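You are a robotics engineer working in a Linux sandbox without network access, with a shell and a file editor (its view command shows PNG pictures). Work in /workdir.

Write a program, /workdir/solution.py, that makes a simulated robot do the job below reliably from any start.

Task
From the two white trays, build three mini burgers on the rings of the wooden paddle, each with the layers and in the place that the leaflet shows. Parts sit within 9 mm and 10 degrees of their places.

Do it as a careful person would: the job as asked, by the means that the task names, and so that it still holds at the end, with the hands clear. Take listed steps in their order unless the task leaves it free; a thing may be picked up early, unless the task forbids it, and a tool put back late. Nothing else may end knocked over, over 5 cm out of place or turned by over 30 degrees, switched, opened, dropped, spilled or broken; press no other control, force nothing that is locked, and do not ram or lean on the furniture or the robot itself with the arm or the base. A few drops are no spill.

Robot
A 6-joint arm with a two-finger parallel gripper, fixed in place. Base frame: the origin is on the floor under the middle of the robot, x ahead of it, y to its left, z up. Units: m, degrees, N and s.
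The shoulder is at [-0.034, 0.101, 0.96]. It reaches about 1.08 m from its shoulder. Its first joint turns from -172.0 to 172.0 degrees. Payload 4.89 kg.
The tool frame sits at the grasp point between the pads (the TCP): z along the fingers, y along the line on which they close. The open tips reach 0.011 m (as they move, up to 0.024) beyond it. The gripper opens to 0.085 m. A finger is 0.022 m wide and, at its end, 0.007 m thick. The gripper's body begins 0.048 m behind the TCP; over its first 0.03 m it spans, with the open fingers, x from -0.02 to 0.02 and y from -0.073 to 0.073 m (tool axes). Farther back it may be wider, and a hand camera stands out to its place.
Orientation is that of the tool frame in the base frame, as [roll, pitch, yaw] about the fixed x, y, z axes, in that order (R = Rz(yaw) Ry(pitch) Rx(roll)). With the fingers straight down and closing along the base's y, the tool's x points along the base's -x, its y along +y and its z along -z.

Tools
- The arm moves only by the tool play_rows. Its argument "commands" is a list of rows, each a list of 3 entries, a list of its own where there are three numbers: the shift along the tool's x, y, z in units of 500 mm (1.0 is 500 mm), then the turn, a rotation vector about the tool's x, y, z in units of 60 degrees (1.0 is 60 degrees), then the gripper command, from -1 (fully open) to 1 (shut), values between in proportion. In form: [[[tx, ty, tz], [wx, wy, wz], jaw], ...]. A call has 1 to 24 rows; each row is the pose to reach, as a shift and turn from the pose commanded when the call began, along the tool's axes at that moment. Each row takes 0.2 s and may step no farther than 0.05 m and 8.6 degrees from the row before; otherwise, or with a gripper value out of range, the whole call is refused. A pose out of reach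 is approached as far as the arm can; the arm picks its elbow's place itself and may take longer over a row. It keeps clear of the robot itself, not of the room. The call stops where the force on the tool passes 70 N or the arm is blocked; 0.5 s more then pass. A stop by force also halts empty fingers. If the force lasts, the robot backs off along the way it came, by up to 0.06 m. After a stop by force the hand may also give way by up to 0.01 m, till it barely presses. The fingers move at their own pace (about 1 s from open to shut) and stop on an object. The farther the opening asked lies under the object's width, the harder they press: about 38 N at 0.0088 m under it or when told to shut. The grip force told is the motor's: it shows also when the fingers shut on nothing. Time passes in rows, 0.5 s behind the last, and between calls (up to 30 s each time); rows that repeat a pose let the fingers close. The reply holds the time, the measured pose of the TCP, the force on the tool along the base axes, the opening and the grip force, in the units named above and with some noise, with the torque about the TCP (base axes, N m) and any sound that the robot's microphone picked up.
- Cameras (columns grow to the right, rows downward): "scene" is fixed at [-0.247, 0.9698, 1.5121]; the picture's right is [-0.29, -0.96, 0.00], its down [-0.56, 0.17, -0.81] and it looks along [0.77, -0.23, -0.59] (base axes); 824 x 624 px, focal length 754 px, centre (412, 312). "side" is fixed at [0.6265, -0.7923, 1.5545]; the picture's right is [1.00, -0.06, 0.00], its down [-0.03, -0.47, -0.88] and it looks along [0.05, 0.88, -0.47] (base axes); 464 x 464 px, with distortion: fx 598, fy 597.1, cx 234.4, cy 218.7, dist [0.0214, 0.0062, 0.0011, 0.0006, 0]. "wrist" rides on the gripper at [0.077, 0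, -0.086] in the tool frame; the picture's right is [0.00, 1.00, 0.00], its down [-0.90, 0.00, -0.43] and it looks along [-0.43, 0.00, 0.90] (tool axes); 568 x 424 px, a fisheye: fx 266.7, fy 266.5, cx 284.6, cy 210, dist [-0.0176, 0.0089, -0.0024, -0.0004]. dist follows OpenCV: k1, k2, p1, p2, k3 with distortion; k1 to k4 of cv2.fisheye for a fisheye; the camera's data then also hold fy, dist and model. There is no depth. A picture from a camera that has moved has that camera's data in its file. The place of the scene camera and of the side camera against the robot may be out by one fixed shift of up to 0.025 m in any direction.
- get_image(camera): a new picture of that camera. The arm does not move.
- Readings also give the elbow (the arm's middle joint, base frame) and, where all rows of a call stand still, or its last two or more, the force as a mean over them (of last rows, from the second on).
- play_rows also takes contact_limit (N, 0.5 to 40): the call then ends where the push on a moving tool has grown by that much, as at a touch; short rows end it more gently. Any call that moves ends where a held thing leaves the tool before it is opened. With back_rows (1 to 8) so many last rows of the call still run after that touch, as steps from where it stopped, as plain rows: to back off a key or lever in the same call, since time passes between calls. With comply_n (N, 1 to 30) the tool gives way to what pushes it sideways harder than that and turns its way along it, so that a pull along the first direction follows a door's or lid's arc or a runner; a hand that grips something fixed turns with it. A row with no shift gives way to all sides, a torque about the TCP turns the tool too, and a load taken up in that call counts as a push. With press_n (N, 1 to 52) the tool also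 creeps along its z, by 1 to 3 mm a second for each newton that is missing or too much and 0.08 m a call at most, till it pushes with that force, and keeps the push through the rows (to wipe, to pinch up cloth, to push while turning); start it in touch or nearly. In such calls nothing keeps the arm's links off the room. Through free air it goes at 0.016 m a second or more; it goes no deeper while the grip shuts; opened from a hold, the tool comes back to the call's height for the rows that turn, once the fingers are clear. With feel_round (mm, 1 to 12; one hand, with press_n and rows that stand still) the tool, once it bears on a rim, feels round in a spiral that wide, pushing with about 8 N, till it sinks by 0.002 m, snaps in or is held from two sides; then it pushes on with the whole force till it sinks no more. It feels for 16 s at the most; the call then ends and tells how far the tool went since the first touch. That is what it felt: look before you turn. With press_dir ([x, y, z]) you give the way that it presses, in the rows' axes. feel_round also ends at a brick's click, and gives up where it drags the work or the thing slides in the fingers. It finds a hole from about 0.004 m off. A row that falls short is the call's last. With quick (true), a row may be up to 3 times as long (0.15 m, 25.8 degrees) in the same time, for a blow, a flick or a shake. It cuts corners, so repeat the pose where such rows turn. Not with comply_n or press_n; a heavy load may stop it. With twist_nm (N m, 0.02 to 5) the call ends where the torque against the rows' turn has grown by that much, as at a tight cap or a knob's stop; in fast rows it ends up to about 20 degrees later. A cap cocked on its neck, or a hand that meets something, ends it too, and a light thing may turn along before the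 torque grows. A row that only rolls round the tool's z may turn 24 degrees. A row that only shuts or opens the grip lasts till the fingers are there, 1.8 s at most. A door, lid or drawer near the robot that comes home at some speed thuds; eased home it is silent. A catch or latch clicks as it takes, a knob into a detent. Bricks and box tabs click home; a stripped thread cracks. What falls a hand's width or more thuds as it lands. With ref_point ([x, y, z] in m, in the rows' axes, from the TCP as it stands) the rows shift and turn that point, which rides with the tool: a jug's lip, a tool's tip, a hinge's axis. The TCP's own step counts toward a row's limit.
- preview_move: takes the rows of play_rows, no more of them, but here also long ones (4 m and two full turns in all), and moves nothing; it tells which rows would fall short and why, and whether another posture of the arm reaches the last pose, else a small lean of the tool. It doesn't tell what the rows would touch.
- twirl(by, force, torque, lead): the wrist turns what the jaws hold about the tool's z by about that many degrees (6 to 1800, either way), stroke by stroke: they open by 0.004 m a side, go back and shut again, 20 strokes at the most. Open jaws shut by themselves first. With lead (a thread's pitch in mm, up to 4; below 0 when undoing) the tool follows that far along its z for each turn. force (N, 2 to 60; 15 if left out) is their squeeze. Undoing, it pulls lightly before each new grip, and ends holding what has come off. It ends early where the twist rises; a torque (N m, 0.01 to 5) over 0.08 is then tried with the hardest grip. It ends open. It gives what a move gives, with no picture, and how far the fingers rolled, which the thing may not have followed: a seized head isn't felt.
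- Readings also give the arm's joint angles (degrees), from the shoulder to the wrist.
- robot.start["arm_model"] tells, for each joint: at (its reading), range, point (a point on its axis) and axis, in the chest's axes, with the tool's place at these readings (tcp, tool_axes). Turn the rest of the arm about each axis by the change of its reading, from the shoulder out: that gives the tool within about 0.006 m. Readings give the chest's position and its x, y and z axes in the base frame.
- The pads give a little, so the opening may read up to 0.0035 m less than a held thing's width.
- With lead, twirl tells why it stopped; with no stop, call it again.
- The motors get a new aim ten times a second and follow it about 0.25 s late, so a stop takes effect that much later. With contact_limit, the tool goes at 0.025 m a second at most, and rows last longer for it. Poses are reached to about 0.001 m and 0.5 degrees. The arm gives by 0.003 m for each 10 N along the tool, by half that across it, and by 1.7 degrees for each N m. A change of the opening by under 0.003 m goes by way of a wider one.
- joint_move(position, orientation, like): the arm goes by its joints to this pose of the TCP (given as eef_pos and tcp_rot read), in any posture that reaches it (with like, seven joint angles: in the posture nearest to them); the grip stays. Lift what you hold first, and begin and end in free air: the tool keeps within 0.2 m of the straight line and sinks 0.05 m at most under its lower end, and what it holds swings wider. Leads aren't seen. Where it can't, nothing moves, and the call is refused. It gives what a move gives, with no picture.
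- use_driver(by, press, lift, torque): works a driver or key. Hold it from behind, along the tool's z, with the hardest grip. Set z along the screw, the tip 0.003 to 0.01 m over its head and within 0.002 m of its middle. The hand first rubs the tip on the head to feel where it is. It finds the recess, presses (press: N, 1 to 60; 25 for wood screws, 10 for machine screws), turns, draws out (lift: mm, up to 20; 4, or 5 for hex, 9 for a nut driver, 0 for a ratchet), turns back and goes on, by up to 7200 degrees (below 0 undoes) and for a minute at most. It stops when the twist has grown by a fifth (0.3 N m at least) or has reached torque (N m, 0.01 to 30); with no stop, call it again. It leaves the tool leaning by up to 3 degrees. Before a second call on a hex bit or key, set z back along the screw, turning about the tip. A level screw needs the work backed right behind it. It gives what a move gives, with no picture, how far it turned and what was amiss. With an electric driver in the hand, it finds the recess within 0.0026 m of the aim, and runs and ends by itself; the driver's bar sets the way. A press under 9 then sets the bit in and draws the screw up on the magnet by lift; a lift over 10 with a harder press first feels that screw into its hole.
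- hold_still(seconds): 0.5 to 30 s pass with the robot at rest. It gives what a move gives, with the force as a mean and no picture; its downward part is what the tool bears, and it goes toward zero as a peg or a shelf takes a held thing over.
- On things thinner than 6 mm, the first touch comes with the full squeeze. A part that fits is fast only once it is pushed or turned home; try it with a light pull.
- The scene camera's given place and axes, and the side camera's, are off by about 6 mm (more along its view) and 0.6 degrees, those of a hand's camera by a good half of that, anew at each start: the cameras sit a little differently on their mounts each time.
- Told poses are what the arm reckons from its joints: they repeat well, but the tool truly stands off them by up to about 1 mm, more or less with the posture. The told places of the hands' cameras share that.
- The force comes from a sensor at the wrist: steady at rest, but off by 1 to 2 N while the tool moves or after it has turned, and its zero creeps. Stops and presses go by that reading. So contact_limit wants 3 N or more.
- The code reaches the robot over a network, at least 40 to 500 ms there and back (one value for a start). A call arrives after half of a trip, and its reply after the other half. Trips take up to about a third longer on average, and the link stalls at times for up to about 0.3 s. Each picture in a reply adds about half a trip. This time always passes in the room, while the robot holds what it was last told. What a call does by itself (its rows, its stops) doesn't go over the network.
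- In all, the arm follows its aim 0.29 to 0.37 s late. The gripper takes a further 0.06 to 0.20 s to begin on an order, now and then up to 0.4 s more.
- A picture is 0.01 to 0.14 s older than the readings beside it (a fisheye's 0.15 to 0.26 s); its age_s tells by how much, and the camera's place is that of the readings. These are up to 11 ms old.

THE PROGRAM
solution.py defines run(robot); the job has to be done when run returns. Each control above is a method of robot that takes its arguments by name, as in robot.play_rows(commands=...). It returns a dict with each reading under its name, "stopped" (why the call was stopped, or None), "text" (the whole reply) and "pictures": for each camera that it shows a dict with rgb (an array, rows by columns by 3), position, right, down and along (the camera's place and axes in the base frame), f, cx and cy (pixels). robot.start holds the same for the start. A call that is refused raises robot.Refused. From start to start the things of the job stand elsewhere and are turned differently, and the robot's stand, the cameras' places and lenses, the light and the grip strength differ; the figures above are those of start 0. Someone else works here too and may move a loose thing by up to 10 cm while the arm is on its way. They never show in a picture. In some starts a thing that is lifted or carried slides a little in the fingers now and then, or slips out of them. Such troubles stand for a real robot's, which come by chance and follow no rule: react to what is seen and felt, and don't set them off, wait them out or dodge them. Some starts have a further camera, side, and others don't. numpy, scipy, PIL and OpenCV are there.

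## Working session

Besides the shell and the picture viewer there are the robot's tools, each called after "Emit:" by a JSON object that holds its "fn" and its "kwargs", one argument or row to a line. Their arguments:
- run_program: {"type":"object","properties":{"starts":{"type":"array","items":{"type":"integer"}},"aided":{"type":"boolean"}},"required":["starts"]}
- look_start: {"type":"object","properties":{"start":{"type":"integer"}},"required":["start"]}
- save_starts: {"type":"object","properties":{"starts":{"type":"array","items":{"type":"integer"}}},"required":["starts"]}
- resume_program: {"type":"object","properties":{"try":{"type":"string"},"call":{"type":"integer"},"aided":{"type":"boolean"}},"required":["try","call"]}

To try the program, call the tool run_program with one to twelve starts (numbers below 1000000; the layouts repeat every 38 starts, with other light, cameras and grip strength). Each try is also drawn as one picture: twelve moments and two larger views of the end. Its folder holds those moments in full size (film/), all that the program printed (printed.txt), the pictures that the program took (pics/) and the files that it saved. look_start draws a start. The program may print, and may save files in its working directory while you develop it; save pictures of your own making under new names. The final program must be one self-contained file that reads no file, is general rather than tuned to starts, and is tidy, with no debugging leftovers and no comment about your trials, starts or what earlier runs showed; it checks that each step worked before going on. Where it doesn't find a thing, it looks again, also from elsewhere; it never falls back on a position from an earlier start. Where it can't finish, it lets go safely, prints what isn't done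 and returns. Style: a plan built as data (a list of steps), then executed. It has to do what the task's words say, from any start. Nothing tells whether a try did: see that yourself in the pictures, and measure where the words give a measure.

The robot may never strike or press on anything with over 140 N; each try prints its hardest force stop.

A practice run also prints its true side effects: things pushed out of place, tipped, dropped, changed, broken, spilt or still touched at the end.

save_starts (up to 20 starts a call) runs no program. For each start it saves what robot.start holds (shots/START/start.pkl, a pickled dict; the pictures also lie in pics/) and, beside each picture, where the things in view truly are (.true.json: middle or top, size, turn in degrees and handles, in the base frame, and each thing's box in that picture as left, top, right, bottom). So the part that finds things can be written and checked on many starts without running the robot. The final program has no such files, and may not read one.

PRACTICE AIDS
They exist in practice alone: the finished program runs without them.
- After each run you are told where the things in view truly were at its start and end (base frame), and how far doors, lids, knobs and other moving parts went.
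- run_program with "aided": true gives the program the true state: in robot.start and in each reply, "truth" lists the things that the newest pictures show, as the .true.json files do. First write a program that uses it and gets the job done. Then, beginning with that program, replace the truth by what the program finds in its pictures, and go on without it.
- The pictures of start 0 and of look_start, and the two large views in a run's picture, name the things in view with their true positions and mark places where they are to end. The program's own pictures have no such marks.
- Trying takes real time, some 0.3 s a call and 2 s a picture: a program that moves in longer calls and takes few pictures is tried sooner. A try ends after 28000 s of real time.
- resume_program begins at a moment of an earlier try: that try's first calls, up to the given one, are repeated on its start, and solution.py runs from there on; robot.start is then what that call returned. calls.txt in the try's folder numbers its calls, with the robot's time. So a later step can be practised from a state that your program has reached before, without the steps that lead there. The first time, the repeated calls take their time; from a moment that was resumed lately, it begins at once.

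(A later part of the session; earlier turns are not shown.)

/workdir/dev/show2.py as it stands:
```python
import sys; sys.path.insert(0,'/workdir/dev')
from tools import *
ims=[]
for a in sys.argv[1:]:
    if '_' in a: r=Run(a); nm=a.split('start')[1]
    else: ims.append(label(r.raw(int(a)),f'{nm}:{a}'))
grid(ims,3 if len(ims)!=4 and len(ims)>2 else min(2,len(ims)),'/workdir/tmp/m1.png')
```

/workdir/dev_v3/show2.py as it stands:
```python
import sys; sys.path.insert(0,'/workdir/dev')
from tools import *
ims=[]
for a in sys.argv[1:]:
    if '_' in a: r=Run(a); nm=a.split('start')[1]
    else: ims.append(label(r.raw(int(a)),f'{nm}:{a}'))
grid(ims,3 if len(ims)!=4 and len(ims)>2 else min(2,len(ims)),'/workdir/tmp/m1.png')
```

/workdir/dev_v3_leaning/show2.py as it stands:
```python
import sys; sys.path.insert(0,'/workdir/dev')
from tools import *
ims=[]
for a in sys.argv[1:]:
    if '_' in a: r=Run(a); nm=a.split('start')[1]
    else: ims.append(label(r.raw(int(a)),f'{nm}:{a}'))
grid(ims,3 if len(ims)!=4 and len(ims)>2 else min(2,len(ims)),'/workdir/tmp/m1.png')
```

Emit:
{"fn": "run_program", "kwargs": {
  "starts": [31,32,33,34,37,73,52,53,54,55,56,57]
}}

```text
start 31: the program ran to its end; ended at 631 s after 304 calls; force stops 0; side effects: none; picture: runs/012_start31/film.png
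truly, at the start (base frame, m): serving paddle middle [0.633, 0.606, 0.808], turned -45.0 degrees; mini bun bottom middle [0.281, 0.812, 0.812], turned -45.0 degrees; fried mini patty middle [0.291, 0.707, 0.806], turned -142.0 degrees; cheese round middle [0.864, 0.397, 0.808], turned -157.0 degrees; fried mini patty middle [0.389, 0.799, 0.81], turned 143.0 degrees; onion slice middle [0.849, 0.167, 0.804], turned -150.0 degrees; mini bun top middle [0.478, 0.592, 0.812], turned 149.0 degrees; mini bun bottom middle [0.242, 0.905, 0.808], turned -156.0 degrees; cucumber slice middle [0.776, 0.371, 0.808], turned 63.0 degrees; fried mini patty middle [0.436, 0.846, 0.81], turned -76.0 degrees; cheese round middle [0.984, 0.234, 0.804], turned 139.0 degrees; small tomato slice middle [0.54, 0.532, 0.804], turned 56.0 degrees; mini bun top middle [0.449, 0.739, 0.816], turned -170.0 degrees; mini bun bottom middle [0.315, 0.975, 0.808], turned 37.0 degrees; small tomato slice middle [0.858, 0.272, 0.808], turned 77.0 degrees; fried mini patty middle [0.656, 0.419, 0.806], turned -54.0 degrees
truly, at the end (base frame, m): serving paddle middle [0.633, 0.606, 0.808], turned -45.0 degrees; mini bun bottom middle [0.551, 0.686, 0.824], turned -100.0 degrees; fried mini patty middle [0.555, 0.684, 0.858], turned -57.0 degrees; cheese round middle [0.554, 0.684, 0.848], turned -111.0 degrees; fried mini patty middle [0.683, 0.557, 0.847], turned 144.0 degrees; onion slice middle [0.554, 0.685, 0.868], turned -139.0 degrees; mini bun top middle [0.616, 0.623, 0.882], turned 150.0 degrees; mini bun bottom middle [0.681, 0.559, 0.824], turned -155.0 degrees; cucumber slice middle [0.618, 0.622, 0.836], turned 63.0 degrees; fried mini patty middle [0.552, 0.686, 0.838],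 turned -156.0 degrees; cheese round middle [0.617, 0.622, 0.857], turned -169.0 degrees; small tomato slice middle [0.683, 0.558, 0.836], turned 56.0 degrees; mini bun top middle [0.683, 0.557, 0.883], turned -155.0 degrees; mini bun bottom middle [0.619, 0.622, 0.824], turned 61.0 degrees; small tomato slice middle [0.618, 0.621, 0.865], turned 79.0 degrees; fried mini patty middle [0.619, 0.621, 0.847], turned -54.0 degrees
The fingers shut to 45 mm at the cheese.
Setback: the cheese is not where it was.
All three burgers are built.

start 32: the program ran to its end; ended at 693 s after 331 calls; force stops 0; side effects: none; picture: runs/012_start32/film.png
truly, at the start (base frame, m): serving paddle middle [0.631, 0.458, 0.808], turned -44.0 degrees; mini bun bottom middle [0.197, 0.713, 0.808], turned 152.0 degrees; fried mini patty middle [0.327, 0.53, 0.806], turned -75.0 degrees; cheese round middle [0.834, 0.174, 0.808], turned 52.0 degrees; fried mini patty middle [0.354, 0.66, 0.81], turned -83.0 degrees; onion slice middle [0.92, 0.078, 0.804], turned -152.0 degrees; mini bun top middle [0.472, 0.445, 0.812], turned -95.0 degrees; mini bun bottom middle [0.298, 0.819, 0.808], turned -17.0 degrees; cucumber slice middle [0.601, 0.342, 0.804], turned -128.0 degrees; fried mini patty middle [0.436, 0.705, 0.81], turned -76.0 degrees; cheese round middle [0.875, 0.267, 0.808], turned -76.0 degrees; small tomato slice middle [0.72, 0.232, 0.808], turned -45.0 degrees; mini bun top middle [0.413, 0.569, 0.816], turned 40.0 degrees; mini bun bottom middle [0.374, 0.853, 0.811], turned 133.0 degrees; small tomato slice middle [1.01, 0.162, 0.804], turned 43.0 degrees; fried mini patty middle [1.034, 0.077, 0.806], turned 143.0 degrees
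truly, at the end (base frame, m): serving paddle middle [0.631, 0.458, 0.808], turned -44.0 degrees; mini bun bottom middle [0.614, 0.473, 0.824], turned 153.0 degrees; fried mini patty middle [0.615, 0.474, 0.847], turned 11.0 degrees; cheese round middle [0.615, 0.472, 0.857], turned 54.0 degrees; fried mini patty middle [0.679, 0.411, 0.847], turned -75.0 degrees; onion slice middle [0.551, 0.535, 0.868], turned -150.0 degrees; mini bun top middle [0.615, 0.474, 0.882], turned -93.0 degrees; mini bun bottom middle [0.55, 0.535, 0.824], turned -14.0 degrees; cucumber slice middle [0.615, 0.474, 0.836], turned -126.0 degrees; fried mini patty middle [0.55, 0.536, 0.838], turned 1.0 degrees; cheese round middle [0.549, 0.536, 0.848], turned 0.0 degrees; small tomato slice middle [0.679, 0.411, 0.836], turned 12.0 degrees; mini bun top middle [0.68, 0.411, 0.883], turned 42.0 degrees; mini bun bottom middle [0.678, 0.414, 0.824], turned 70.0 degrees; small tomato slice middle [0.616, 0.472, 0.865], turned 39.0 degrees; fried mini patty middle [0.549, 0.537, 0.858], turned -125.0 degrees
Setback: the fingers find no hold on the bun bottom.
The fingers shut to 47 mm at the patty.
Setback: the patty is not where it was.
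All three burgers are built.

start 33: the program ran to its end; ended at 662 s after 292 calls; force stops 0; side effects: none; picture: runs/012_start33/film.png
truly, at the start (base frame, m): serving paddle middle [0.629, 0.601, 0.808], turned -45.0 degrees; mini bun bottom middle [0.281, 0.812, 0.812], turned -45.0 degrees; fried mini patty middle [0.341, 0.752, 0.81], turned 2.0 degrees; cheese round middle [0.78, 0.314, 0.808], turned 2.0 degrees; fried mini patty middle [0.389, 0.799, 0.81], turned 143.0 degrees; onion slice middle [0.858, 0.267, 0.808], turned -60.0 degrees; mini bun top middle [0.479, 0.775, 0.816], turned -145.0 degrees; mini bun bottom middle [0.241, 0.897, 0.808], turned 81.0 degrees; cucumber slice middle [0.584, 0.482, 0.804], turned -102.0 degrees; fried mini patty middle [0.436, 0.847, 0.81], turned -76.0 degrees; cheese round middle [0.857, 0.382, 0.808], turned 6.0 degrees; small tomato slice middle [0.72, 0.374, 0.808], turned -45.0 degrees; mini bun top middle [0.18, 0.831, 0.812], turned -130.0 degrees; mini bun bottom middle [0.376, 0.907, 0.812], turned -123.0 degrees; small tomato slice middle [0.623, 0.398, 0.804], turned -41.0 degrees; fried mini patty middle [0.984, 0.221, 0.806], turned -77.0 degrees
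truly, at the end (base frame, m): serving paddle middle [0.629, 0.601, 0.808], turned -45.0 degrees; mini bun bottom middle [0.613, 0.617, 0.824], turned 11.0 degrees; fried mini patty middle [0.676, 0.553, 0.847], turned 77.0 degrees; cheese round middle [0.613, 0.618, 0.857], turned 77.0 degrees; fried mini patty middle [0.549, 0.68, 0.838], turned 93.0 degrees; onion slice middle [0.55, 0.68, 0.868], turned -59.0 degrees; mini bun top middle [0.55, 0.68, 0.885], turned -145.0 degrees; mini bun bottom middle [0.676, 0.554, 0.824], turned 65.0 degrees; cucumber slice middle [0.612, 0.616, 0.836], turned -101.0 degrees; fried mini patty middle [0.614, 0.616, 0.847], turned -151.0 degrees; cheese round middle [0.548, 0.68, 0.848], turned 7.0 degrees; small tomato slice middle [0.613, 0.617, 0.865], turned 10.0 degrees; mini bun top middle [0.676, 0.553, 0.883], turned -130.0 degrees; mini bun bottom middle [0.55, 0.679, 0.824], turned 172.0 degrees; small tomato slice middle [0.676, 0.552, 0.836], turned -41.0 degrees; fried mini patty middle [0.55, 0.678, 0.858], turned -98.0 degrees
All three burgers are built.

start 34: the program ran to its end; ended at 604 s after 278 calls; force stops 0; side effects: none; picture: runs/012_start34/film.png
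truly, at the start (base frame, m): serving paddle middle [0.615, 0.509, 0.808], turned -42.0 degrees; mini bun bottom middle [0.246, 0.706, 0.812], turned -45.0 degrees; fried mini patty middle [0.306, 0.646, 0.81], turned 2.0 degrees; cheese round middle [0.711, 0.291, 0.808], turned 83.0 degrees; fried mini patty middle [0.354, 0.693, 0.81], turned 143.0 degrees; onion slice middle [0.798, 0.133, 0.808], turned 50.0 degrees; mini bun top middle [0.366, 0.585, 0.816], turned 49.0 degrees; mini bun bottom middle [0.312, 0.892, 0.808], turned 53.0 degrees; cucumber slice middle [0.545, 0.384, 0.804], turned -138.0 degrees; fried mini patty middle [0.401, 0.74, 0.81], turned -76.0 degrees; cheese round middle [0.829, 0.289, 0.808], turned -75.0 degrees; small tomato slice middle [0.621, 0.338, 0.804], turned -30.0 degrees; mini bun top middle [0.502, 0.461, 0.812], turned 6.0 degrees; mini bun bottom middle [0.341, 0.8, 0.812], turned -123.0 degrees; small tomato slice middle [0.844, 0.182, 0.808], turned -169.0 degrees; fried mini patty middle [0.783, 0.24, 0.81], turned 144.0 degrees
truly, at the end (base frame, m): serving paddle middle [0.615, 0.509, 0.808], turned -42.0 degrees; mini bun bottom middle [0.597, 0.523, 0.824], turned -98.0 degrees; fried mini patty middle [0.531, 0.585, 0.858], turned -65.0 degrees; cheese round middle [0.532, 0.584, 0.848], turned 85.0 degrees; fried mini patty middle [0.599, 0.523, 0.847], turned 96.0 degrees; onion slice middle [0.532, 0.583, 0.868], turned -37.0 degrees; mini bun top middle [0.664, 0.462, 0.883], turned 2.0 degrees; mini bun bottom middle [0.664, 0.462, 0.824], turned 81.0 degrees; cucumber slice middle [0.598, 0.523, 0.836], turned -136.0 degrees; fried mini patty middle [0.532, 0.584, 0.838], turned -149.0 degrees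; cheese round middle [0.598, 0.523, 0.857], turned -153.0 degrees; small tomato slice middle [0.663, 0.462, 0.836], turned -28.0 degrees; mini bun top middle [0.598, 0.523, 0.882], turned 9.0 degrees; mini bun bottom middle [0.531, 0.584, 0.824], turned 179.0 degrees; small tomato slice middle [0.598, 0.522, 0.865], turned -166.0 degrees; fried mini patty middle [0.665, 0.461, 0.847], turned 97.0 degrees
All three burgers are built.

start 37: the program ran to its end; ended at 625 s after 307 calls; force stops 0; side effects: none; picture: runs/012_start37/film.png
truly, at the start (base frame, m): serving paddle middle [0.639, 0.543, 0.808], turned -44.0 degrees; mini bun bottom middle [0.281, 0.741, 0.812], turned -45.0 degrees; fried mini patty middle [0.342, 0.681, 0.81], turned 2.0 degrees; cheese round middle [0.78, 0.243, 0.808], turned 2.0 degrees; fried mini patty middle [0.389, 0.728, 0.81], turned 143.0 degrees; onion slice middle [0.84, 0.182, 0.808], turned 49.0 degrees; mini bun top middle [0.402, 0.621, 0.816], turned 49.0 degrees; mini bun bottom middle [0.267, 0.859, 0.808], turned 80.0 degrees; cucumber slice middle [0.9, 0.218, 0.808], turned 141.0 degrees; fried mini patty middle [0.34, 0.917, 0.806], turned 70.0 degrees; cheese round middle [0.914, 0.314, 0.808], turned 55.0 degrees; small tomato slice middle [0.839, 0.386, 0.808], turned -125.0 degrees; mini bun top middle [0.487, 0.53, 0.812], turned 26.0 degrees; mini bun bottom middle [0.358, 0.827, 0.812], turned 42.0 degrees; small tomato slice middle [1.008, 0.203, 0.804], turned -56.0 degrees; fried mini patty middle [0.827, 0.29, 0.81], turned 143.0 degrees
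truly, at the end (base frame, m): serving paddle middle [0.639, 0.543, 0.808], turned -44.0 degrees; mini bun bottom middle [0.622, 0.56, 0.824], turned -99.0 degrees; fried mini patty middle [0.623, 0.559, 0.847], turned -67.0 degrees; cheese round middle [0.559, 0.62, 0.848], turned -72.0 degrees; fried mini patty middle [0.557, 0.621, 0.838], turned 84.0 degrees; onion slice middle [0.559, 0.62, 0.868], turned -6.0 degrees; mini bun top middle [0.623, 0.559, 0.882], turned -4.0 degrees; mini bun bottom middle [0.686, 0.497, 0.824], turned 81.0 degrees; cucumber slice middle [0.623, 0.559, 0.836], turned 143.0 degrees; fried mini patty middle [0.558, 0.621, 0.858], turned 111.0 degrees; cheese round middle [0.624, 0.559, 0.857], turned 146.0 degrees; small tomato slice middle [0.689, 0.495, 0.836], turned 146.0 degrees; mini bun top middle [0.559, 0.622, 0.885], turned 27.0 degrees; mini bun bottom middle [0.557, 0.622, 0.824], turned 2.0 degrees; small tomato slice middle [0.624, 0.558, 0.865], turned 26.0 degrees; fried mini patty middle [0.687, 0.497, 0.847], turned 145.0 degrees
Setback: the bun bottom has left the fingers.
All three burgers are built.

start 73: the program ran to its end; ended at 720 s after 310 calls; force stops 0; side effects: none; picture: runs/012_start73/film.png
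truly, at the start (base frame, m): serving paddle middle [0.566, 0.464, 0.808], turned -48.0 degrees; mini bun bottom middle [0.211, 0.67, 0.812], turned -45.0 degrees; fried mini patty middle [0.271, 0.61, 0.81], turned 2.0 degrees; cheese round middle [0.508, 0.323, 0.804], turned 169.0 degrees; fried mini patty middle [0.318, 0.658, 0.81], turned 143.0 degrees; onion slice middle [0.847, 0.07, 0.804], turned 171.0 degrees; mini bun top middle [0.331, 0.55, 0.816], turned 49.0 degrees; mini bun bottom middle [0.258, 0.718, 0.812], turned 96.0 degrees; cucumber slice middle [0.655, 0.257, 0.808], turned -79.0 degrees; fried mini patty middle [0.366, 0.705, 0.81], turned -76.0 degrees; cheese round middle [0.934, 0.124, 0.804], turned 179.0 degrees; small tomato slice middle [0.554, 0.247, 0.804], turned -127.0 degrees; mini bun top middle [0.436, 0.394, 0.812], turned -136.0 degrees; mini bun bottom middle [0.272, 0.849, 0.808], turned -27.0 degrees; small tomato slice middle [0.777, 0.016, 0.804], turned 136.0 degrees; fried mini patty middle [0.757, 0.219, 0.81], turned 143.0 degrees
truly, at the end (base frame, m): serving paddle middle [0.566, 0.464, 0.808], turned -48.0 degrees; mini bun bottom middle [0.55, 0.482, 0.824], turned -103.0 degrees; fried mini patty middle [0.49, 0.548, 0.858], turned -76.0 degrees; cheese round middle [0.491, 0.548, 0.848], turned 171.0 degrees; fried mini patty middle [0.552, 0.481, 0.847], turned 90.0 degrees; onion slice middle [0.49, 0.547, 0.868], turned 173.0 degrees; mini bun top middle [0.49, 0.548, 0.885], turned -8.0 degrees; mini bun bottom middle [0.491, 0.548, 0.824], turned 53.0 degrees; cucumber slice middle [0.552, 0.481, 0.836], turned -77.0 degrees; fried mini patty middle [0.49, 0.548, 0.838], turned -154.0 degrees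; cheese round middle [0.552, 0.481, 0.857], turned -178.0 degrees; small tomato slice middle [0.612, 0.414, 0.836], turned -124.0 degrees; mini bun top middle [0.551, 0.48, 0.882], turned -134.0 degrees; mini bun bottom middle [0.611, 0.415, 0.824], turned -25.0 degrees; small tomato slice middle [0.552, 0.48, 0.865], turned 138.0 degrees; fried mini patty middle [0.612, 0.414, 0.847], turned 140.0 degrees
Setback: the tomato is not where it was.
All three burgers are built.

start 52: the program ran to its end; ended at 677 s after 336 calls; force stops 0; side effects: none; picture: runs/012_start52/film.png
truly, at the start (base frame, m): serving paddle middle [0.569, 0.613, 0.808], turned -42.0 degrees; mini bun bottom middle [0.146, 0.881, 0.808], turned -7.0 degrees; fried mini patty middle [0.491, 0.514, 0.806], turned -2.0 degrees; cheese round middle [0.68, 0.246, 0.804], turned -77.0 degrees; fried mini patty middle [0.258, 0.758, 0.81], turned -132.0 degrees; onion slice middle [0.837, 0.157, 0.804], turned 11.0 degrees; mini bun top middle [0.423, 0.588, 0.812], turned 175.0 degrees; mini bun bottom middle [0.225, 0.958, 0.808], turned 121.0 degrees; cucumber slice middle [0.575, 0.415, 0.804], turned -59.0 degrees; fried mini patty middle [0.365, 0.847, 0.81], turned -76.0 degrees; cheese round middle [0.804, 0.408, 0.808], turned -76.0 degrees; small tomato slice middle [0.939, 0.27, 0.804], turned 79.0 degrees; mini bun top middle [0.378, 0.739, 0.816], turned -170.0 degrees; mini bun bottom middle [0.305, 0.907, 0.812], turned -123.0 degrees; small tomato slice middle [0.817, 0.301, 0.808], turned -170.0 degrees; fried mini patty middle [0.756, 0.361, 0.81], turned 143.0 degrees
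truly, at the end (base frame, m): serving paddle middle [0.569, 0.613, 0.808], turned -42.0 degrees; mini bun bottom middle [0.621, 0.569, 0.824], turned -8.0 degrees; fried mini patty middle [0.485, 0.689, 0.838], turned -4.0 degrees; cheese round middle [0.556, 0.628, 0.857], turned 11.0 degrees; fried mini patty middle [0.488, 0.687, 0.858], turned -49.0 degrees; onion slice middle [0.487, 0.689, 0.868], turned 10.0 degrees; mini bun top middle [0.554, 0.628, 0.882], turned 174.0 degrees; mini bun bottom middle [0.554, 0.63, 0.824], turned 94.0 degrees; cucumber slice middle [0.554, 0.629, 0.836], turned -61.0 degrees; fried mini patty middle [0.553, 0.629, 0.847], turned -162.0 degrees; cheese round middle [0.486, 0.689, 0.848], turned -148.0 degrees; small tomato slice middle [0.554, 0.628, 0.865], turned 77.0 degrees; mini bun top middle [0.622, 0.568, 0.883], turned -156.0 degrees; mini bun bottom middle [0.485, 0.69, 0.824], turned 171.0 degrees; small tomato slice middle [0.621, 0.569, 0.836], turned 133.0 degrees; fried mini patty middle [0.622, 0.568, 0.847], turned 141.0 degrees
Setback: the move ended early (stopped in row 7: the held thing left the tool; the commanded pose is now the measured one).
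The fingers shut to 46 mm at the tomato.
Setback: the tomato is not where it was.
All three burgers are built.

start 53: the program ran to its end; ended at 682 s after 308 calls; force stops 0; side effects: none; picture: runs/012_start53/film.png
truly, at the start (base frame, m): serving paddle middle [0.635, 0.541, 0.808], turned -46.0 degrees; mini bun bottom middle [0.311, 0.777, 0.812], turned 55.0 degrees; fried mini patty middle [0.485, 0.526, 0.806], turned 56.0 degrees; cheese round middle [0.776, 0.27, 0.808], turned -65.0 degrees; fried mini patty middle [0.389, 0.728, 0.81], turned 143.0 degrees; onion slice middle [0.977, 0.086, 0.804], turned 72.0 degrees; mini bun top middle [0.256, 0.672, 0.812], turned 53.0 degrees; mini bun bottom middle [0.361, 0.835, 0.812], turned -132.0 degrees; cucumber slice middle [0.727, 0.335, 0.808], turned 126.0 degrees; fried mini patty middle [0.436, 0.776, 0.81], turned -76.0 degrees; cheese round middle [0.875, 0.338, 0.808], turned -76.0 degrees; small tomato slice middle [0.554, 0.436, 0.804], turned -83.0 degrees; mini bun top middle [0.449, 0.668, 0.816], turned -170.0 degrees; mini bun bottom middle [0.255, 0.84, 0.808], turned 139.0 degrees; small tomato slice middle [1.059, 0.183, 0.804], turned 105.0 degrees; fried mini patty middle [0.607, 0.377, 0.806], turned -43.0 degrees
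truly, at the end (base frame, m): serving paddle middle [0.635, 0.541, 0.808], turned -46.0 degrees; mini bun bottom middle [0.62, 0.558, 0.824], turned 54.0 degrees; fried mini patty middle [0.558, 0.623, 0.838], turned 54.0 degrees; cheese round middle [0.558, 0.622, 0.848], turned -66.0 degrees; fried mini patty middle [0.556, 0.623, 0.858], turned 142.0 degrees; onion slice middle [0.558, 0.622, 0.868], turned 86.0 degrees; mini bun top middle [0.683, 0.492, 0.883], turned -33.0 degrees; mini bun bottom middle [0.558, 0.623, 0.824], turned -133.0 degrees; cucumber slice middle [0.622, 0.557, 0.836], turned 124.0 degrees; fried mini patty middle [0.683, 0.492, 0.847], turned -152.0 degrees; cheese round middle [0.621, 0.557, 0.857], turned -152.0 degrees; small tomato slice middle [0.683, 0.493, 0.836], turned -84.0 degrees; mini bun top middle [0.62, 0.557, 0.882], turned -172.0 degrees; mini bun bottom middle [0.683, 0.492, 0.824], turned 138.0 degrees; small tomato slice middle [0.621, 0.558, 0.865], turned 83.0 degrees; fried mini patty middle [0.62, 0.558, 0.847], turned -44.0 degrees
The fingers shut to 47 mm at the bun top.
Setback: the bun top is not where it was.
All three burgers are built.

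start 54: the program ran to its end; ended at 673 s after 300 calls; force stops 0; side effects: none; picture: runs/012_start54/film.png
truly, at the start (base frame, m): serving paddle middle [0.523, 0.566, 0.808], turned -45.0 degrees; mini bun bottom middle [0.175, 0.776, 0.812], turned -45.0 degrees; fried mini patty middle [0.187, 0.671, 0.806], turned 75.0 degrees; cheese round middle [0.674, 0.278, 0.808], turned 2.0 degrees; fried mini patty middle [0.283, 0.764, 0.81], turned 143.0 degrees; onion slice middle [0.734, 0.218, 0.808], turned 49.0 degrees; mini bun top middle [0.42, 0.515, 0.812], turned -34.0 degrees; mini bun bottom middle [0.1, 0.832, 0.808], turned -105.0 degrees; cucumber slice middle [0.465, 0.449, 0.804], turned 130.0 degrees; fried mini patty middle [0.33, 0.811, 0.81], turned -76.0 degrees; cheese round middle [0.769, 0.373, 0.808], turned -76.0 degrees; small tomato slice middle [0.614, 0.338, 0.808], turned -45.0 degrees; mini bun top middle [0.314, 0.665, 0.816], turned -24.0 degrees; mini bun bottom middle [0.245, 0.952, 0.808], turned 121.0 degrees; small tomato slice middle [0.781, 0.265, 0.808], turned -170.0 degrees; fried mini patty middle [0.721, 0.325, 0.81], turned 143.0 degrees
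truly, at the end (base frame, m): serving paddle middle [0.523, 0.566, 0.808], turned -45.0 degrees; mini bun bottom middle [0.446, 0.645, 0.824], turned -100.0 degrees; fried mini patty middle [0.445, 0.646, 0.858], turned -9.0 degrees; cheese round middle [0.508, 0.582, 0.857], turned 3.0 degrees; fried mini patty middle [0.443, 0.646, 0.838], turned 93.0 degrees; onion slice middle [0.444, 0.646, 0.868], turned -6.0 degrees; mini bun top middle [0.508, 0.582, 0.882], turned -54.0 degrees; mini bun bottom middle [0.571, 0.52, 0.824], turned -104.0 degrees; cucumber slice middle [0.509, 0.582, 0.836], turned 130.0 degrees; fried mini patty middle [0.508, 0.582, 0.847], turned -150.0 degrees; cheese round middle [0.445, 0.646, 0.848], turned -150.0 degrees; small tomato slice middle [0.572, 0.518, 0.836], turned -100.0 degrees; mini bun top middle [0.572, 0.519, 0.883], turned -24.0 degrees; mini bun bottom middle [0.508, 0.582, 0.824], turned 136.0 degrees; small tomato slice middle [0.51, 0.581, 0.865], turned -169.0 degrees; fried mini patty middle [0.572, 0.519, 0.847], turned 93.0 degrees
The fingers shut to 46 mm at the cheese.
Setback: the cheese is not where it was.
All three burgers are built.

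start 55: the program ran to its end; ended at 621 s after 282 calls; force stops 0; side effects: none; picture: runs/012_start55/film.png
truly, at the start (base frame, m): serving paddle middle [0.629, 0.601, 0.808], turned -45.0 degrees; mini bun bottom middle [0.178, 0.819, 0.808], turned -40.0 degrees; fried mini patty middle [0.342, 0.752, 0.81], turned 2.0 degrees; cheese round middle [0.631, 0.404, 0.804], turned -32.0 degrees; fried mini patty middle [0.389, 0.799, 0.81], turned 143.0 degrees; onion slice middle [1.037, 0.238, 0.804], turned 22.0 degrees; mini bun top middle [0.462, 0.637, 0.812], turned -39.0 degrees; mini bun bottom middle [0.316, 0.866, 0.812], turned -58.0 degrees; cucumber slice middle [0.485, 0.554, 0.804], turned -30.0 degrees; fried mini patty middle [0.436, 0.846, 0.81], turned -76.0 degrees; cheese round middle [0.909, 0.356, 0.808], turned 113.0 degrees; small tomato slice middle [0.587, 0.488, 0.804], turned -10.0 degrees; mini bun top middle [0.449, 0.739, 0.816], turned -170.0 degrees; mini bun bottom middle [0.3, 0.964, 0.808], turned -132.0 degrees; small tomato slice middle [0.863, 0.272, 0.808], turned 117.0 degrees; fried mini patty middle [0.778, 0.365, 0.81], turned 172.0 degrees
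truly, at the end (base frame, m): serving paddle middle [0.629, 0.601, 0.808], turned -45.0 degrees; mini bun bottom middle [0.677, 0.554, 0.824], turned -39.0 degrees; fried mini patty middle [0.552, 0.681, 0.858], turned 77.0 degrees; cheese round middle [0.551, 0.681, 0.848], turned -32.0 degrees; fried mini patty middle [0.55, 0.682, 0.838], turned 93.0 degrees; onion slice middle [0.55, 0.683, 0.868], turned -9.0 degrees; mini bun top middle [0.551, 0.682, 0.885], turned -69.0 degrees; mini bun bottom middle [0.551, 0.681, 0.824], turned -58.0 degrees; cucumber slice middle [0.615, 0.618, 0.836], turned -30.0 degrees; fried mini patty middle [0.614, 0.619, 0.847], turned -156.0 degrees; cheese round middle [0.615, 0.618, 0.857], turned 113.0 degrees; small tomato slice middle [0.678, 0.553, 0.836], turned -10.0 degrees; mini bun top middle [0.616, 0.616, 0.882], turned -124.0 degrees; mini bun bottom middle [0.615, 0.618, 0.824], turned -92.0 degrees; small tomato slice middle [0.615, 0.618, 0.865], turned 117.0 degrees; fried mini patty middle [0.678, 0.553, 0.847], turned 172.0 degrees
All three burgers are built.

start 56: the program ran to its end; ended at 645 s after 297 calls; force stops 0; side effects: none; picture: runs/012_start56/film.png
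truly, at the start (base frame, m): serving paddle middle [0.638, 0.464, 0.808], turned -43.0 degrees; mini bun bottom middle [0.217, 0.739, 0.808], turned 117.0 degrees; fried mini patty middle [0.342, 0.61, 0.81], turned 2.0 degrees; cheese round middle [0.78, 0.172, 0.808], turned 2.0 degrees; fried mini patty middle [0.389, 0.658, 0.81], turned 143.0 degrees; onion slice middle [0.84, 0.112, 0.808], turned 49.0 degrees; mini bun top middle [0.491, 0.435, 0.812], turned 176.0 degrees; mini bun bottom middle [0.276, 0.665, 0.812], turned -55.0 degrees; cucumber slice middle [0.767, 0.279, 0.808], turned 96.0 degrees; fried mini patty middle [0.436, 0.705, 0.81], turned -76.0 degrees; cheese round middle [0.603, 0.251, 0.804], turned -59.0 degrees; small tomato slice middle [0.72, 0.232, 0.808], turned -45.0 degrees; mini bun top middle [0.455, 0.581, 0.816], turned -15.0 degrees; mini bun bottom middle [0.376, 0.765, 0.812], turned -123.0 degrees; small tomato slice middle [0.887, 0.159, 0.808], turned -170.0 degrees; fried mini patty middle [0.827, 0.219, 0.81], turned 143.0 degrees
truly, at the end (base frame, m): serving paddle middle [0.638, 0.464, 0.808], turned -43.0 degrees; mini bun bottom middle [0.687, 0.419, 0.824], turned 119.0 degrees; fried mini patty middle [0.554, 0.542, 0.858], turned -72.0 degrees; cheese round middle [0.621, 0.48, 0.857], turned -72.0 degrees; fried mini patty middle [0.555, 0.542, 0.838], turned 95.0 degrees; onion slice middle [0.556, 0.542, 0.868], turned -5.0 degrees; mini bun top middle [0.688, 0.417, 0.883], turned 178.0 degrees; mini bun bottom middle [0.62, 0.481, 0.824], turned -144.0 degrees; cucumber slice middle [0.622, 0.48, 0.836], turned 58.0 degrees; fried mini patty middle [0.621, 0.48, 0.847], turned -148.0 degrees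; cheese round middle [0.557, 0.54, 0.848], turned -57.0 degrees; small tomato slice middle [0.687, 0.418, 0.836], turned -99.0 degrees; mini bun top middle [0.556, 0.541, 0.885], turned -13.0 degrees; mini bun bottom middle [0.555, 0.542, 0.824], turned 149.0 degrees; small tomato slice middle [0.623, 0.479, 0.865], turned -168.0 degrees; fried mini patty middle [0.687, 0.418, 0.847], turned 95.0 degrees
The fingers shut to 45 mm at the cheese.
Setback: the cheese is not where it was.
All three burgers are built.

start 57: the program ran to its end; ended at 560 s after 286 calls; force stops 0; side effects: none; picture: runs/012_start57/film.png
truly, at the start (base frame, m): serving paddle middle [0.523, 0.637, 0.808], turned -45.0 degrees; mini bun bottom middle [0.175, 0.847, 0.812], turned -45.0 degrees; fried mini patty middle [0.235, 0.787, 0.81], turned 2.0 degrees; cheese round middle [0.936, 0.271, 0.804], turned 91.0 degrees; fried mini patty middle [0.318, 0.883, 0.81], turned 51.0 degrees; onion slice middle [0.734, 0.289, 0.808], turned 49.0 degrees; mini bun top middle [0.295, 0.727, 0.816], turned 49.0 degrees; mini bun bottom middle [0.096, 0.891, 0.808], turned 165.0 degrees; cucumber slice middle [0.623, 0.308, 0.804], turned -23.0 degrees; fried mini patty middle [0.193, 1.0, 0.806], turned 141.0 degrees; cheese round middle [0.745, 0.479, 0.808], turned 167.0 degrees; small tomato slice middle [0.614, 0.409, 0.808], turned -45.0 degrees; mini bun top middle [0.37, 0.644, 0.812], turned -154.0 degrees; mini bun bottom middle [0.27, 0.942, 0.812], turned -123.0 degrees; small tomato slice middle [0.781, 0.336, 0.808], turned -170.0 degrees; fried mini patty middle [0.721, 0.396, 0.81], turned 143.0 degrees
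truly, at the end (base frame, m): serving paddle middle [0.523, 0.637, 0.808], turned -45.0 degrees; mini bun bottom middle [0.508, 0.653, 0.824], turned 10.0 degrees; fried mini patty middle [0.508, 0.653, 0.847], turned 72.0 degrees; cheese round middle [0.508, 0.653, 0.857], turned 101.0 degrees; fried mini patty middle [0.443, 0.718, 0.838], turned -19.0 degrees; onion slice middle [0.445, 0.716, 0.868], turned 100.0 degrees; mini bun top middle [0.571, 0.589, 0.883], turned 99.0 degrees; mini bun bottom middle [0.572, 0.589, 0.824], turned 166.0 degrees; cucumber slice middle [0.507, 0.653, 0.836], turned 66.0 degrees; fried mini patty middle [0.444, 0.716, 0.858], turned 161.0 degrees; cheese round middle [0.444, 0.717, 0.848], turned -103.0 degrees; small tomato slice middle [0.571, 0.59, 0.836], turned 45.0 degrees; mini bun top middle [0.444, 0.717, 0.885], turned -119.0 degrees; mini bun bottom middle [0.443, 0.717, 0.824], turned 171.0 degrees; small tomato slice middle [0.508, 0.653, 0.865], turned 160.0 degrees; fried mini patty middle [0.572, 0.588, 0.847], turned 143.0 degrees
All three burgers are built.
```

```bash
cd /workdir; n=$(grep -n "no hold" runs/012_start32/trace.txt | head -1 | cut -d: -f1); sed -n $((n-26)),$((n+40))p runs/012_start32/trace.txt | grep -v "find_parts \[\[V[0-9]*\]\] -> \[\]" | cut -c1-210
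```

```text
  68.6   fit_tray [[V6, V7, V8, V9, V10, V11, V12, V13, V14, V15, V16, V17, V18, V19, V20], B([0.8268, 0.221, 0.809],-45.0)] -> B([0.8259, 0.2201, 0.809],-44.9) 
  68.6   fit_tray [[V6, V7, V8, V9, V10, V11, V12, V13, V14, V15, V16, V17, V18, V19, V20], B([0.3868, 0.657, 0.809],-45.0)] -> B([0.3868, 0.6594, 0.809],-44.8) 
  68.6 < survey [<bun top [0.4711, 0.4464, 0.8]>, <tomato [1.0102, 0.1643, 0.8]>, <bun top [0.4782, 0.6231, 0.804]>, <patty [1.0331, 0.0789, 0.8]>, <bun top [0.4118, 0.5713, 0.804]>, <cucumber [0.6381, 0.2772, 
  68.6 > pick [, <bun bottom [0.3713, 0.8517, 0.8105]>]
  68.6   choose_grip [, <bun bottom [0.3713, 0.8517, 0.8105]>, []] -> P([0.3713, 0.8517, 0.8105],145,15) room=13.3
  80.1   confirm [V21, bun bottom, [0.3713, 0.8517, 0.8105], 0.014] -> [0.3713, 0.8546, 0.8105] d=2.8 fit=0.79 unl=0.5 rival=4.9 cheese by=refresh
  80.1   confirm [V21, bun bottom, [0.2976, 0.8195, 0.8], 0.008] -> [0.2972, 0.819, 0.8] d=0.7 fit=0.76 unl=0.1 rival=4.1 cheese by=refresh
  80.1   choose_grip [, <bun bottom [0.3713, 0.8546, 0.8105]>, []] -> P([0.3713, 0.8546, 0.8105],145,15) room=14.6
  83.2   feel_down [, P([0.3713, 0.8546, 0.8076],145,15), 0.016] -> True dz=37.4 dxy=0.4 gap=0.0645 F=[0.0, 0.3, 0.4]
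  83.2   choose_grip [, <bun bottom [0.3713, 0.8546, 0.8105]>, [145]] -> P([0.3713, 0.8546, 0.8105],120,15) room=16.1
  86.0   confirm [V22, bun bottom, [0.3713, 0.8546, 0.8105], 0.014] -> [0.372, 0.8547, 0.8105] d=0.7 fit=0.78 unl=0.7 rival=4.6 cheese by=refresh
  86.0   find_parts [[V22]] -> [<patty [0.4282, 1.0202, 0.8028]>, <patty [0.4765, 0.9555, 0.8028]>] 
  86.0   choose_grip [, <bun bottom [0.372, 0.8547, 0.8105]>, [145]] -> P([0.372, 0.8547, 0.8105],120,15) room=16.7
  89.2   feel_down [, P([0.372, 0.8547, 0.8076],120,15), 0.016] -> True dz=35.1 dxy=0.4 gap=0.064 F=[-1.1, -0.6, 0.5]
  89.2   choose_grip [, <bun bottom [0.372, 0.8547, 0.8105]>, [145, 120]] -> P([0.372, 0.8547, 0.8105],95,15) room=17.6
  92.0   confirm [V23, bun bottom, [0.372, 0.8547, 0.8105], 0.014] -> [0.3726, 0.8547, 0.8105] d=0.5 fit=0.76 unl=1.0 rival=4.8 cheese by=refresh
  92.0   find_parts [[V23]] -> [<patty [0.4456, 0.9456, 0.8028]>, <patty [0.3962, 1.0089, 0.8028]>] 
  92.0   choose_grip [, <bun bottom [0.3726, 0.8547, 0.8105]>, [145, 120]] -> P([0.3726, 0.8547, 0.8105],95,15) room=18.1
  95.4   feel_down [, P([0.3726, 0.8547, 0.8076],95,15), 0.016] -> True dz=32.1 dxy=0.4 gap=0.0645 F=[-1.1, -0.3, 1.6]
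  95.4   choose_grip [, <bun bottom [0.3726, 0.8547, 0.8105]>, [145, 120, 95]] -> P([0.3726, 0.8547, 0.8105],355,15) room=27.9
 108.4   confirm [V24, bun bottom, [0.3726, 0.8547, 0.8105], 0.014] -> [0.3751, 0.8531, 0.8105] d=3.0 fit=0.70 unl=0.4 rival=4.9 cucumber by=refresh
 108.4   confirm [V24, patty, [0.4352, 0.7065, 0.804], 0.008] -> [0.4361, 0.7047, 0.804] d=2.0 fit=0.56 unl=0.7 rival=4.2 tomato by=refresh
 108.4   find_parts [[V24]] -> [<patty [0.428, 0.95, 0.8028]>] 
 108.4   choose_grip [, <bun bottom [0.3751, 0.8531, 0.8105]>, [145, 120, 95]] -> P([0.3751, 0.8531, 0.8105],355,15) room=28.3
 111.7   feel_down [, P([0.3751, 0.8531, 0.8076],355,15), 0.016] -> True dz=33.0 dxy=0.3 gap=0.0645 F=[-0.2, -0.2, 1.0]
 111.7 !! perform Setback('the fingers find no hold on the bun bottom')
 111.7 > tidy_up []
 111.7 > free_hand []
 111.7 > search_near [, [0.3751, 0.8531, 0.8105]]
 120.2   find_parts [[V25, V26, V27], [0.81, 0.832, 0.854]] -> [<bun bottom [0.3723, 0.8527, 0.8075]>, <bun bottom [0.2973, 0.8191, 0.8022]>, <bun bottom [0.1963, 0.7121, 0.8015]>, <patty [0.3529, 0.6612, 0.804
 120.2 > inspect []
 125.5   confirm_paddle V28 True B([0.6146, 0.4732, 0.816],-43.6) d=0.3 fit=0.70 wood=1.00 by=view_paddle
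 125.5 > perform [, bun bottom as layer 1 on ring 1]
 125.5 > free_hand []
 125.5 > pick [, <bun bottom [0.2972, 0.819, 0.8]>]
 125.5   choose_grip [, <bun bottom [0.2972, 0.819, 0.8]>, []] -> P([0.2972, 0.819, 0.8],315,0) room=12.5
 130.1   confirm [V29, bun bottom, [0.2972, 0.819, 0.8], 0.014] -> [0.2965, 0.8195, 0.8] d=0.9 fit=0.78 unl=0.1 rival=4.3 cheese by=refresh
 130.1   confirm [V29, bun bottom, [0.3723, 0.8527, 0.8075], 0.008] -> [0.3722, 0.8522, 0.8075] d=0.6 fit=0.79 unl=0.4 rival=4.2 cheese by=refresh
 130.1   choose_grip [, <bun bottom [0.2965, 0.8195, 0.8]>, []] -> P([0.2965, 0.8195, 0.8],315,0) room=12.5
 135.6   feel_down [, P([0.2965, 0.8195, 0.797],315,0), 0.008] -> True dz=0.2 dxy=0.3 gap=0.0645 F=[-0.6, 0.3, 0.8]
 139.2   set_gap [, 0.0475] -> None 0.0536 21.8
 139.2 > place [, bun bottom as layer 1 on ring 1]
 144.1   confirm_paddle V30 True B([0.6146, 0.4731, 0.816],-43.7) d=0.1 fit=0.81 wood=1.00 by=place
 148.4   feel_down [, P([0.5484, 0.5363, 0.8166],-44,0), 0.006] -> True dz=0.5 dxy=0.7 gap=0.0536 F=[-0.1, -0.8, 1.2]
 148.4   slide_in_fingers [V31, bun bottom, [0.548, 0.537, 0.816], [0.7238, -0.69, 0.0]] -> -0.0001351 
 150.5   set_gap [, 0.064] -> None 0.0645 0.0
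 152.4 > inspect []
 154.9   confirm_paddle V32 True B([0.6145, 0.4731, 0.816],-43.7) d=0.2 fit=0.69 wood=1.00 by=view_paddle
 154.9   confirm [V32, bun bottom, [0.5483, 0.5363, 0.816], 0.012] -> [0.5473, 0.5365, 0.816] d=1.0 fit=0.59 unl=0.4 rival=3.9 cheese by=check_stack
 154.9 > perform [, bun bottom as layer 1 on ring 2]
 154.9 > free_hand []
 154.9 > pick [, <bun bottom [0.1969, 0.713, 0.8]>]
 154.9   choose_grip [, <bun bottom [0.1969, 0.713, 0.8]>, []] -> P([0.1969, 0.713, 0.8],315,0) room=27.0
 159.4   confirm [V33, bun bottom, [0.1969, 0.713, 0.8], 0.014] -> [0.1958, 0.7137, 0.8] d=1.3 fit=0.79 unl=0.1 rival=4.5 cheese by=refresh
 159.4   choose_grip [, <bun bottom [0.1958, 0.7137, 0.8]>, []] -> P([0.1958, 0.7137, 0.8],315,0) room=27.0
 165.1   feel_down [, P([0.1958, 0.7137, 0.797],315,0), 0.008] -> True dz=-0.1 dxy=0.3 gap=0.0649 F=[0.3, 0.5, 0.9]
 168.6   set_gap [, 0.0475] -> None 0.0536 21.7
 168.6 > place [, bun bottom as layer 1 on ring 2]
 175.5   confirm_paddle V34 True B([0.6144, 0.4728, 0.816],-43.6) d=0.3 fit=0.81 wood=1.00 by=place
 180.0   feel_down [, P([0.6134, 0.4742, 0.8166],-44,0), 0.006] -> True dz=0.5 dxy=0.1 gap=0.0536 F=[0.0, 0.1, 0.7]
 180.0   slide_in_fingers [V35, bun bottom, [0.6134, 0.4742, 0.816], [0.7234, -0.6904, 0.0]] -> -0.001164 
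 182.3   set_gap [, 0.064] -> None 0.0645 0.1
 184.1 > inspect []
 186.4   confirm_paddle V36 True B([0.6144, 0.4733, 0.816],-43.7) d=0.1 fit=0.69 wood=1.00 by=view_paddle
```

```bash
cd /workdir && awk '$1>186.3 && $1<235' runs/012_start32/trace.txt | grep -v "check_stack" | head -24 | cut -c1-200; python3 dev/show2.py 012_start32 21 22 24 25 27 37
```

```text
 186.4   confirm_paddle V36 True B([0.6144, 0.4733, 0.816],-43.7) d=0.1 fit=0.69 wood=1.00 by=view_paddle
 186.4 > perform [, bun bottom as layer 1 on ring 3]
 186.4 > free_hand []
 186.4 > pick [, <bun bottom [0.3722, 0.8522, 0.8075]>]
 186.4   choose_grip [, <bun bottom [0.3722, 0.8522, 0.8075]>, []] -> P([0.3722, 0.8522, 0.8075],350,15) room=74.0
 190.7   confirm [V37, bun bottom, [0.3722, 0.8522, 0.8075], 0.014] -> [0.3736, 0.8527, 0.8075] d=1.5 fit=0.77 unl=0.3 rival=5.0 cucumber by=refresh
 190.7   confirm [V37, patty, [0.4361, 0.7047, 0.804], 0.008] -> [0.4359, 0.7046, 0.804] d=0.2 fit=0.59 unl=0.7 rival=3.8 tomato by=refresh
 190.7   find_parts [[V37]] -> [<patty [0.4294, 0.9624, 0.8028]>] 
 190.7   choose_grip [, <bun bottom [0.3736, 0.8527, 0.8075]>, []] -> P([0.3736, 0.8527, 0.8075],355,15) room=43.2
 194.0   feel_down [, P([0.3736, 0.8527, 0.8046],355,15), 0.01553] -> True dz=35.2 dxy=0.6 gap=0.0645 F=[-0.3, -1.1, 1.5]
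 194.0   choose_grip [, <bun bottom [0.3736, 0.8527, 0.8075]>, [355]] -> P([0.3736, 0.8527, 0.8075],20,24) room=60.7
 196.7   confirm [V38, bun bottom, [0.3736, 0.8527, 0.8075], 0.014] -> [0.3736, 0.8533, 0.8075] d=0.6 fit=0.78 unl=0.4 rival=3.8 cucumber by=refresh
 196.7   find_parts [[V38]] -> [] 
 196.7   choose_grip [, <bun bottom [0.3736, 0.8533, 0.8075]>, [355]] -> P([0.3736, 0.8533, 0.8075],20,24) room=61.5
 201.9   feel_down [, P([0.3736, 0.8533, 0.8048],20,24), 0.01553] -> True dz=-0.0 dxy=1.1 gap=0.0645 F=[0.1, 0.1, -0.1]
 205.4   set_gap [, 0.0475] -> None 0.0544 22.2
 205.4 > place [, bun bottom as layer 1 on ring 3]
 213.3   confirm_paddle V39 True B([0.6143, 0.4718, 0.816],-43.5) d=1.4 fit=0.72 wood=1.00 by=place
 216.7   feel_down [, P([0.6785, 0.4122, 0.8166],-44,24), 0.006] -> True dz=6.7 dxy=0.5 gap=0.0544 F=[-0.3, -0.3, 0.3]
 216.7   slide_in_fingers [V40, bun bottom, [0.6784, 0.4126, 0.816], [0.7235, -0.6903, 0.0]] -> -0.002046 
 218.8   set_gap [, 0.064] -> None 0.064 0.1
 220.7 > inspect []
 222.7   confirm_paddle V41 True B([0.6145, 0.4732, 0.816],-43.7) d=0.1 fit=0.69 wood=1.00 by=view_paddle
 222.7 > perform [, patty as layer 2 on ring 1]
```

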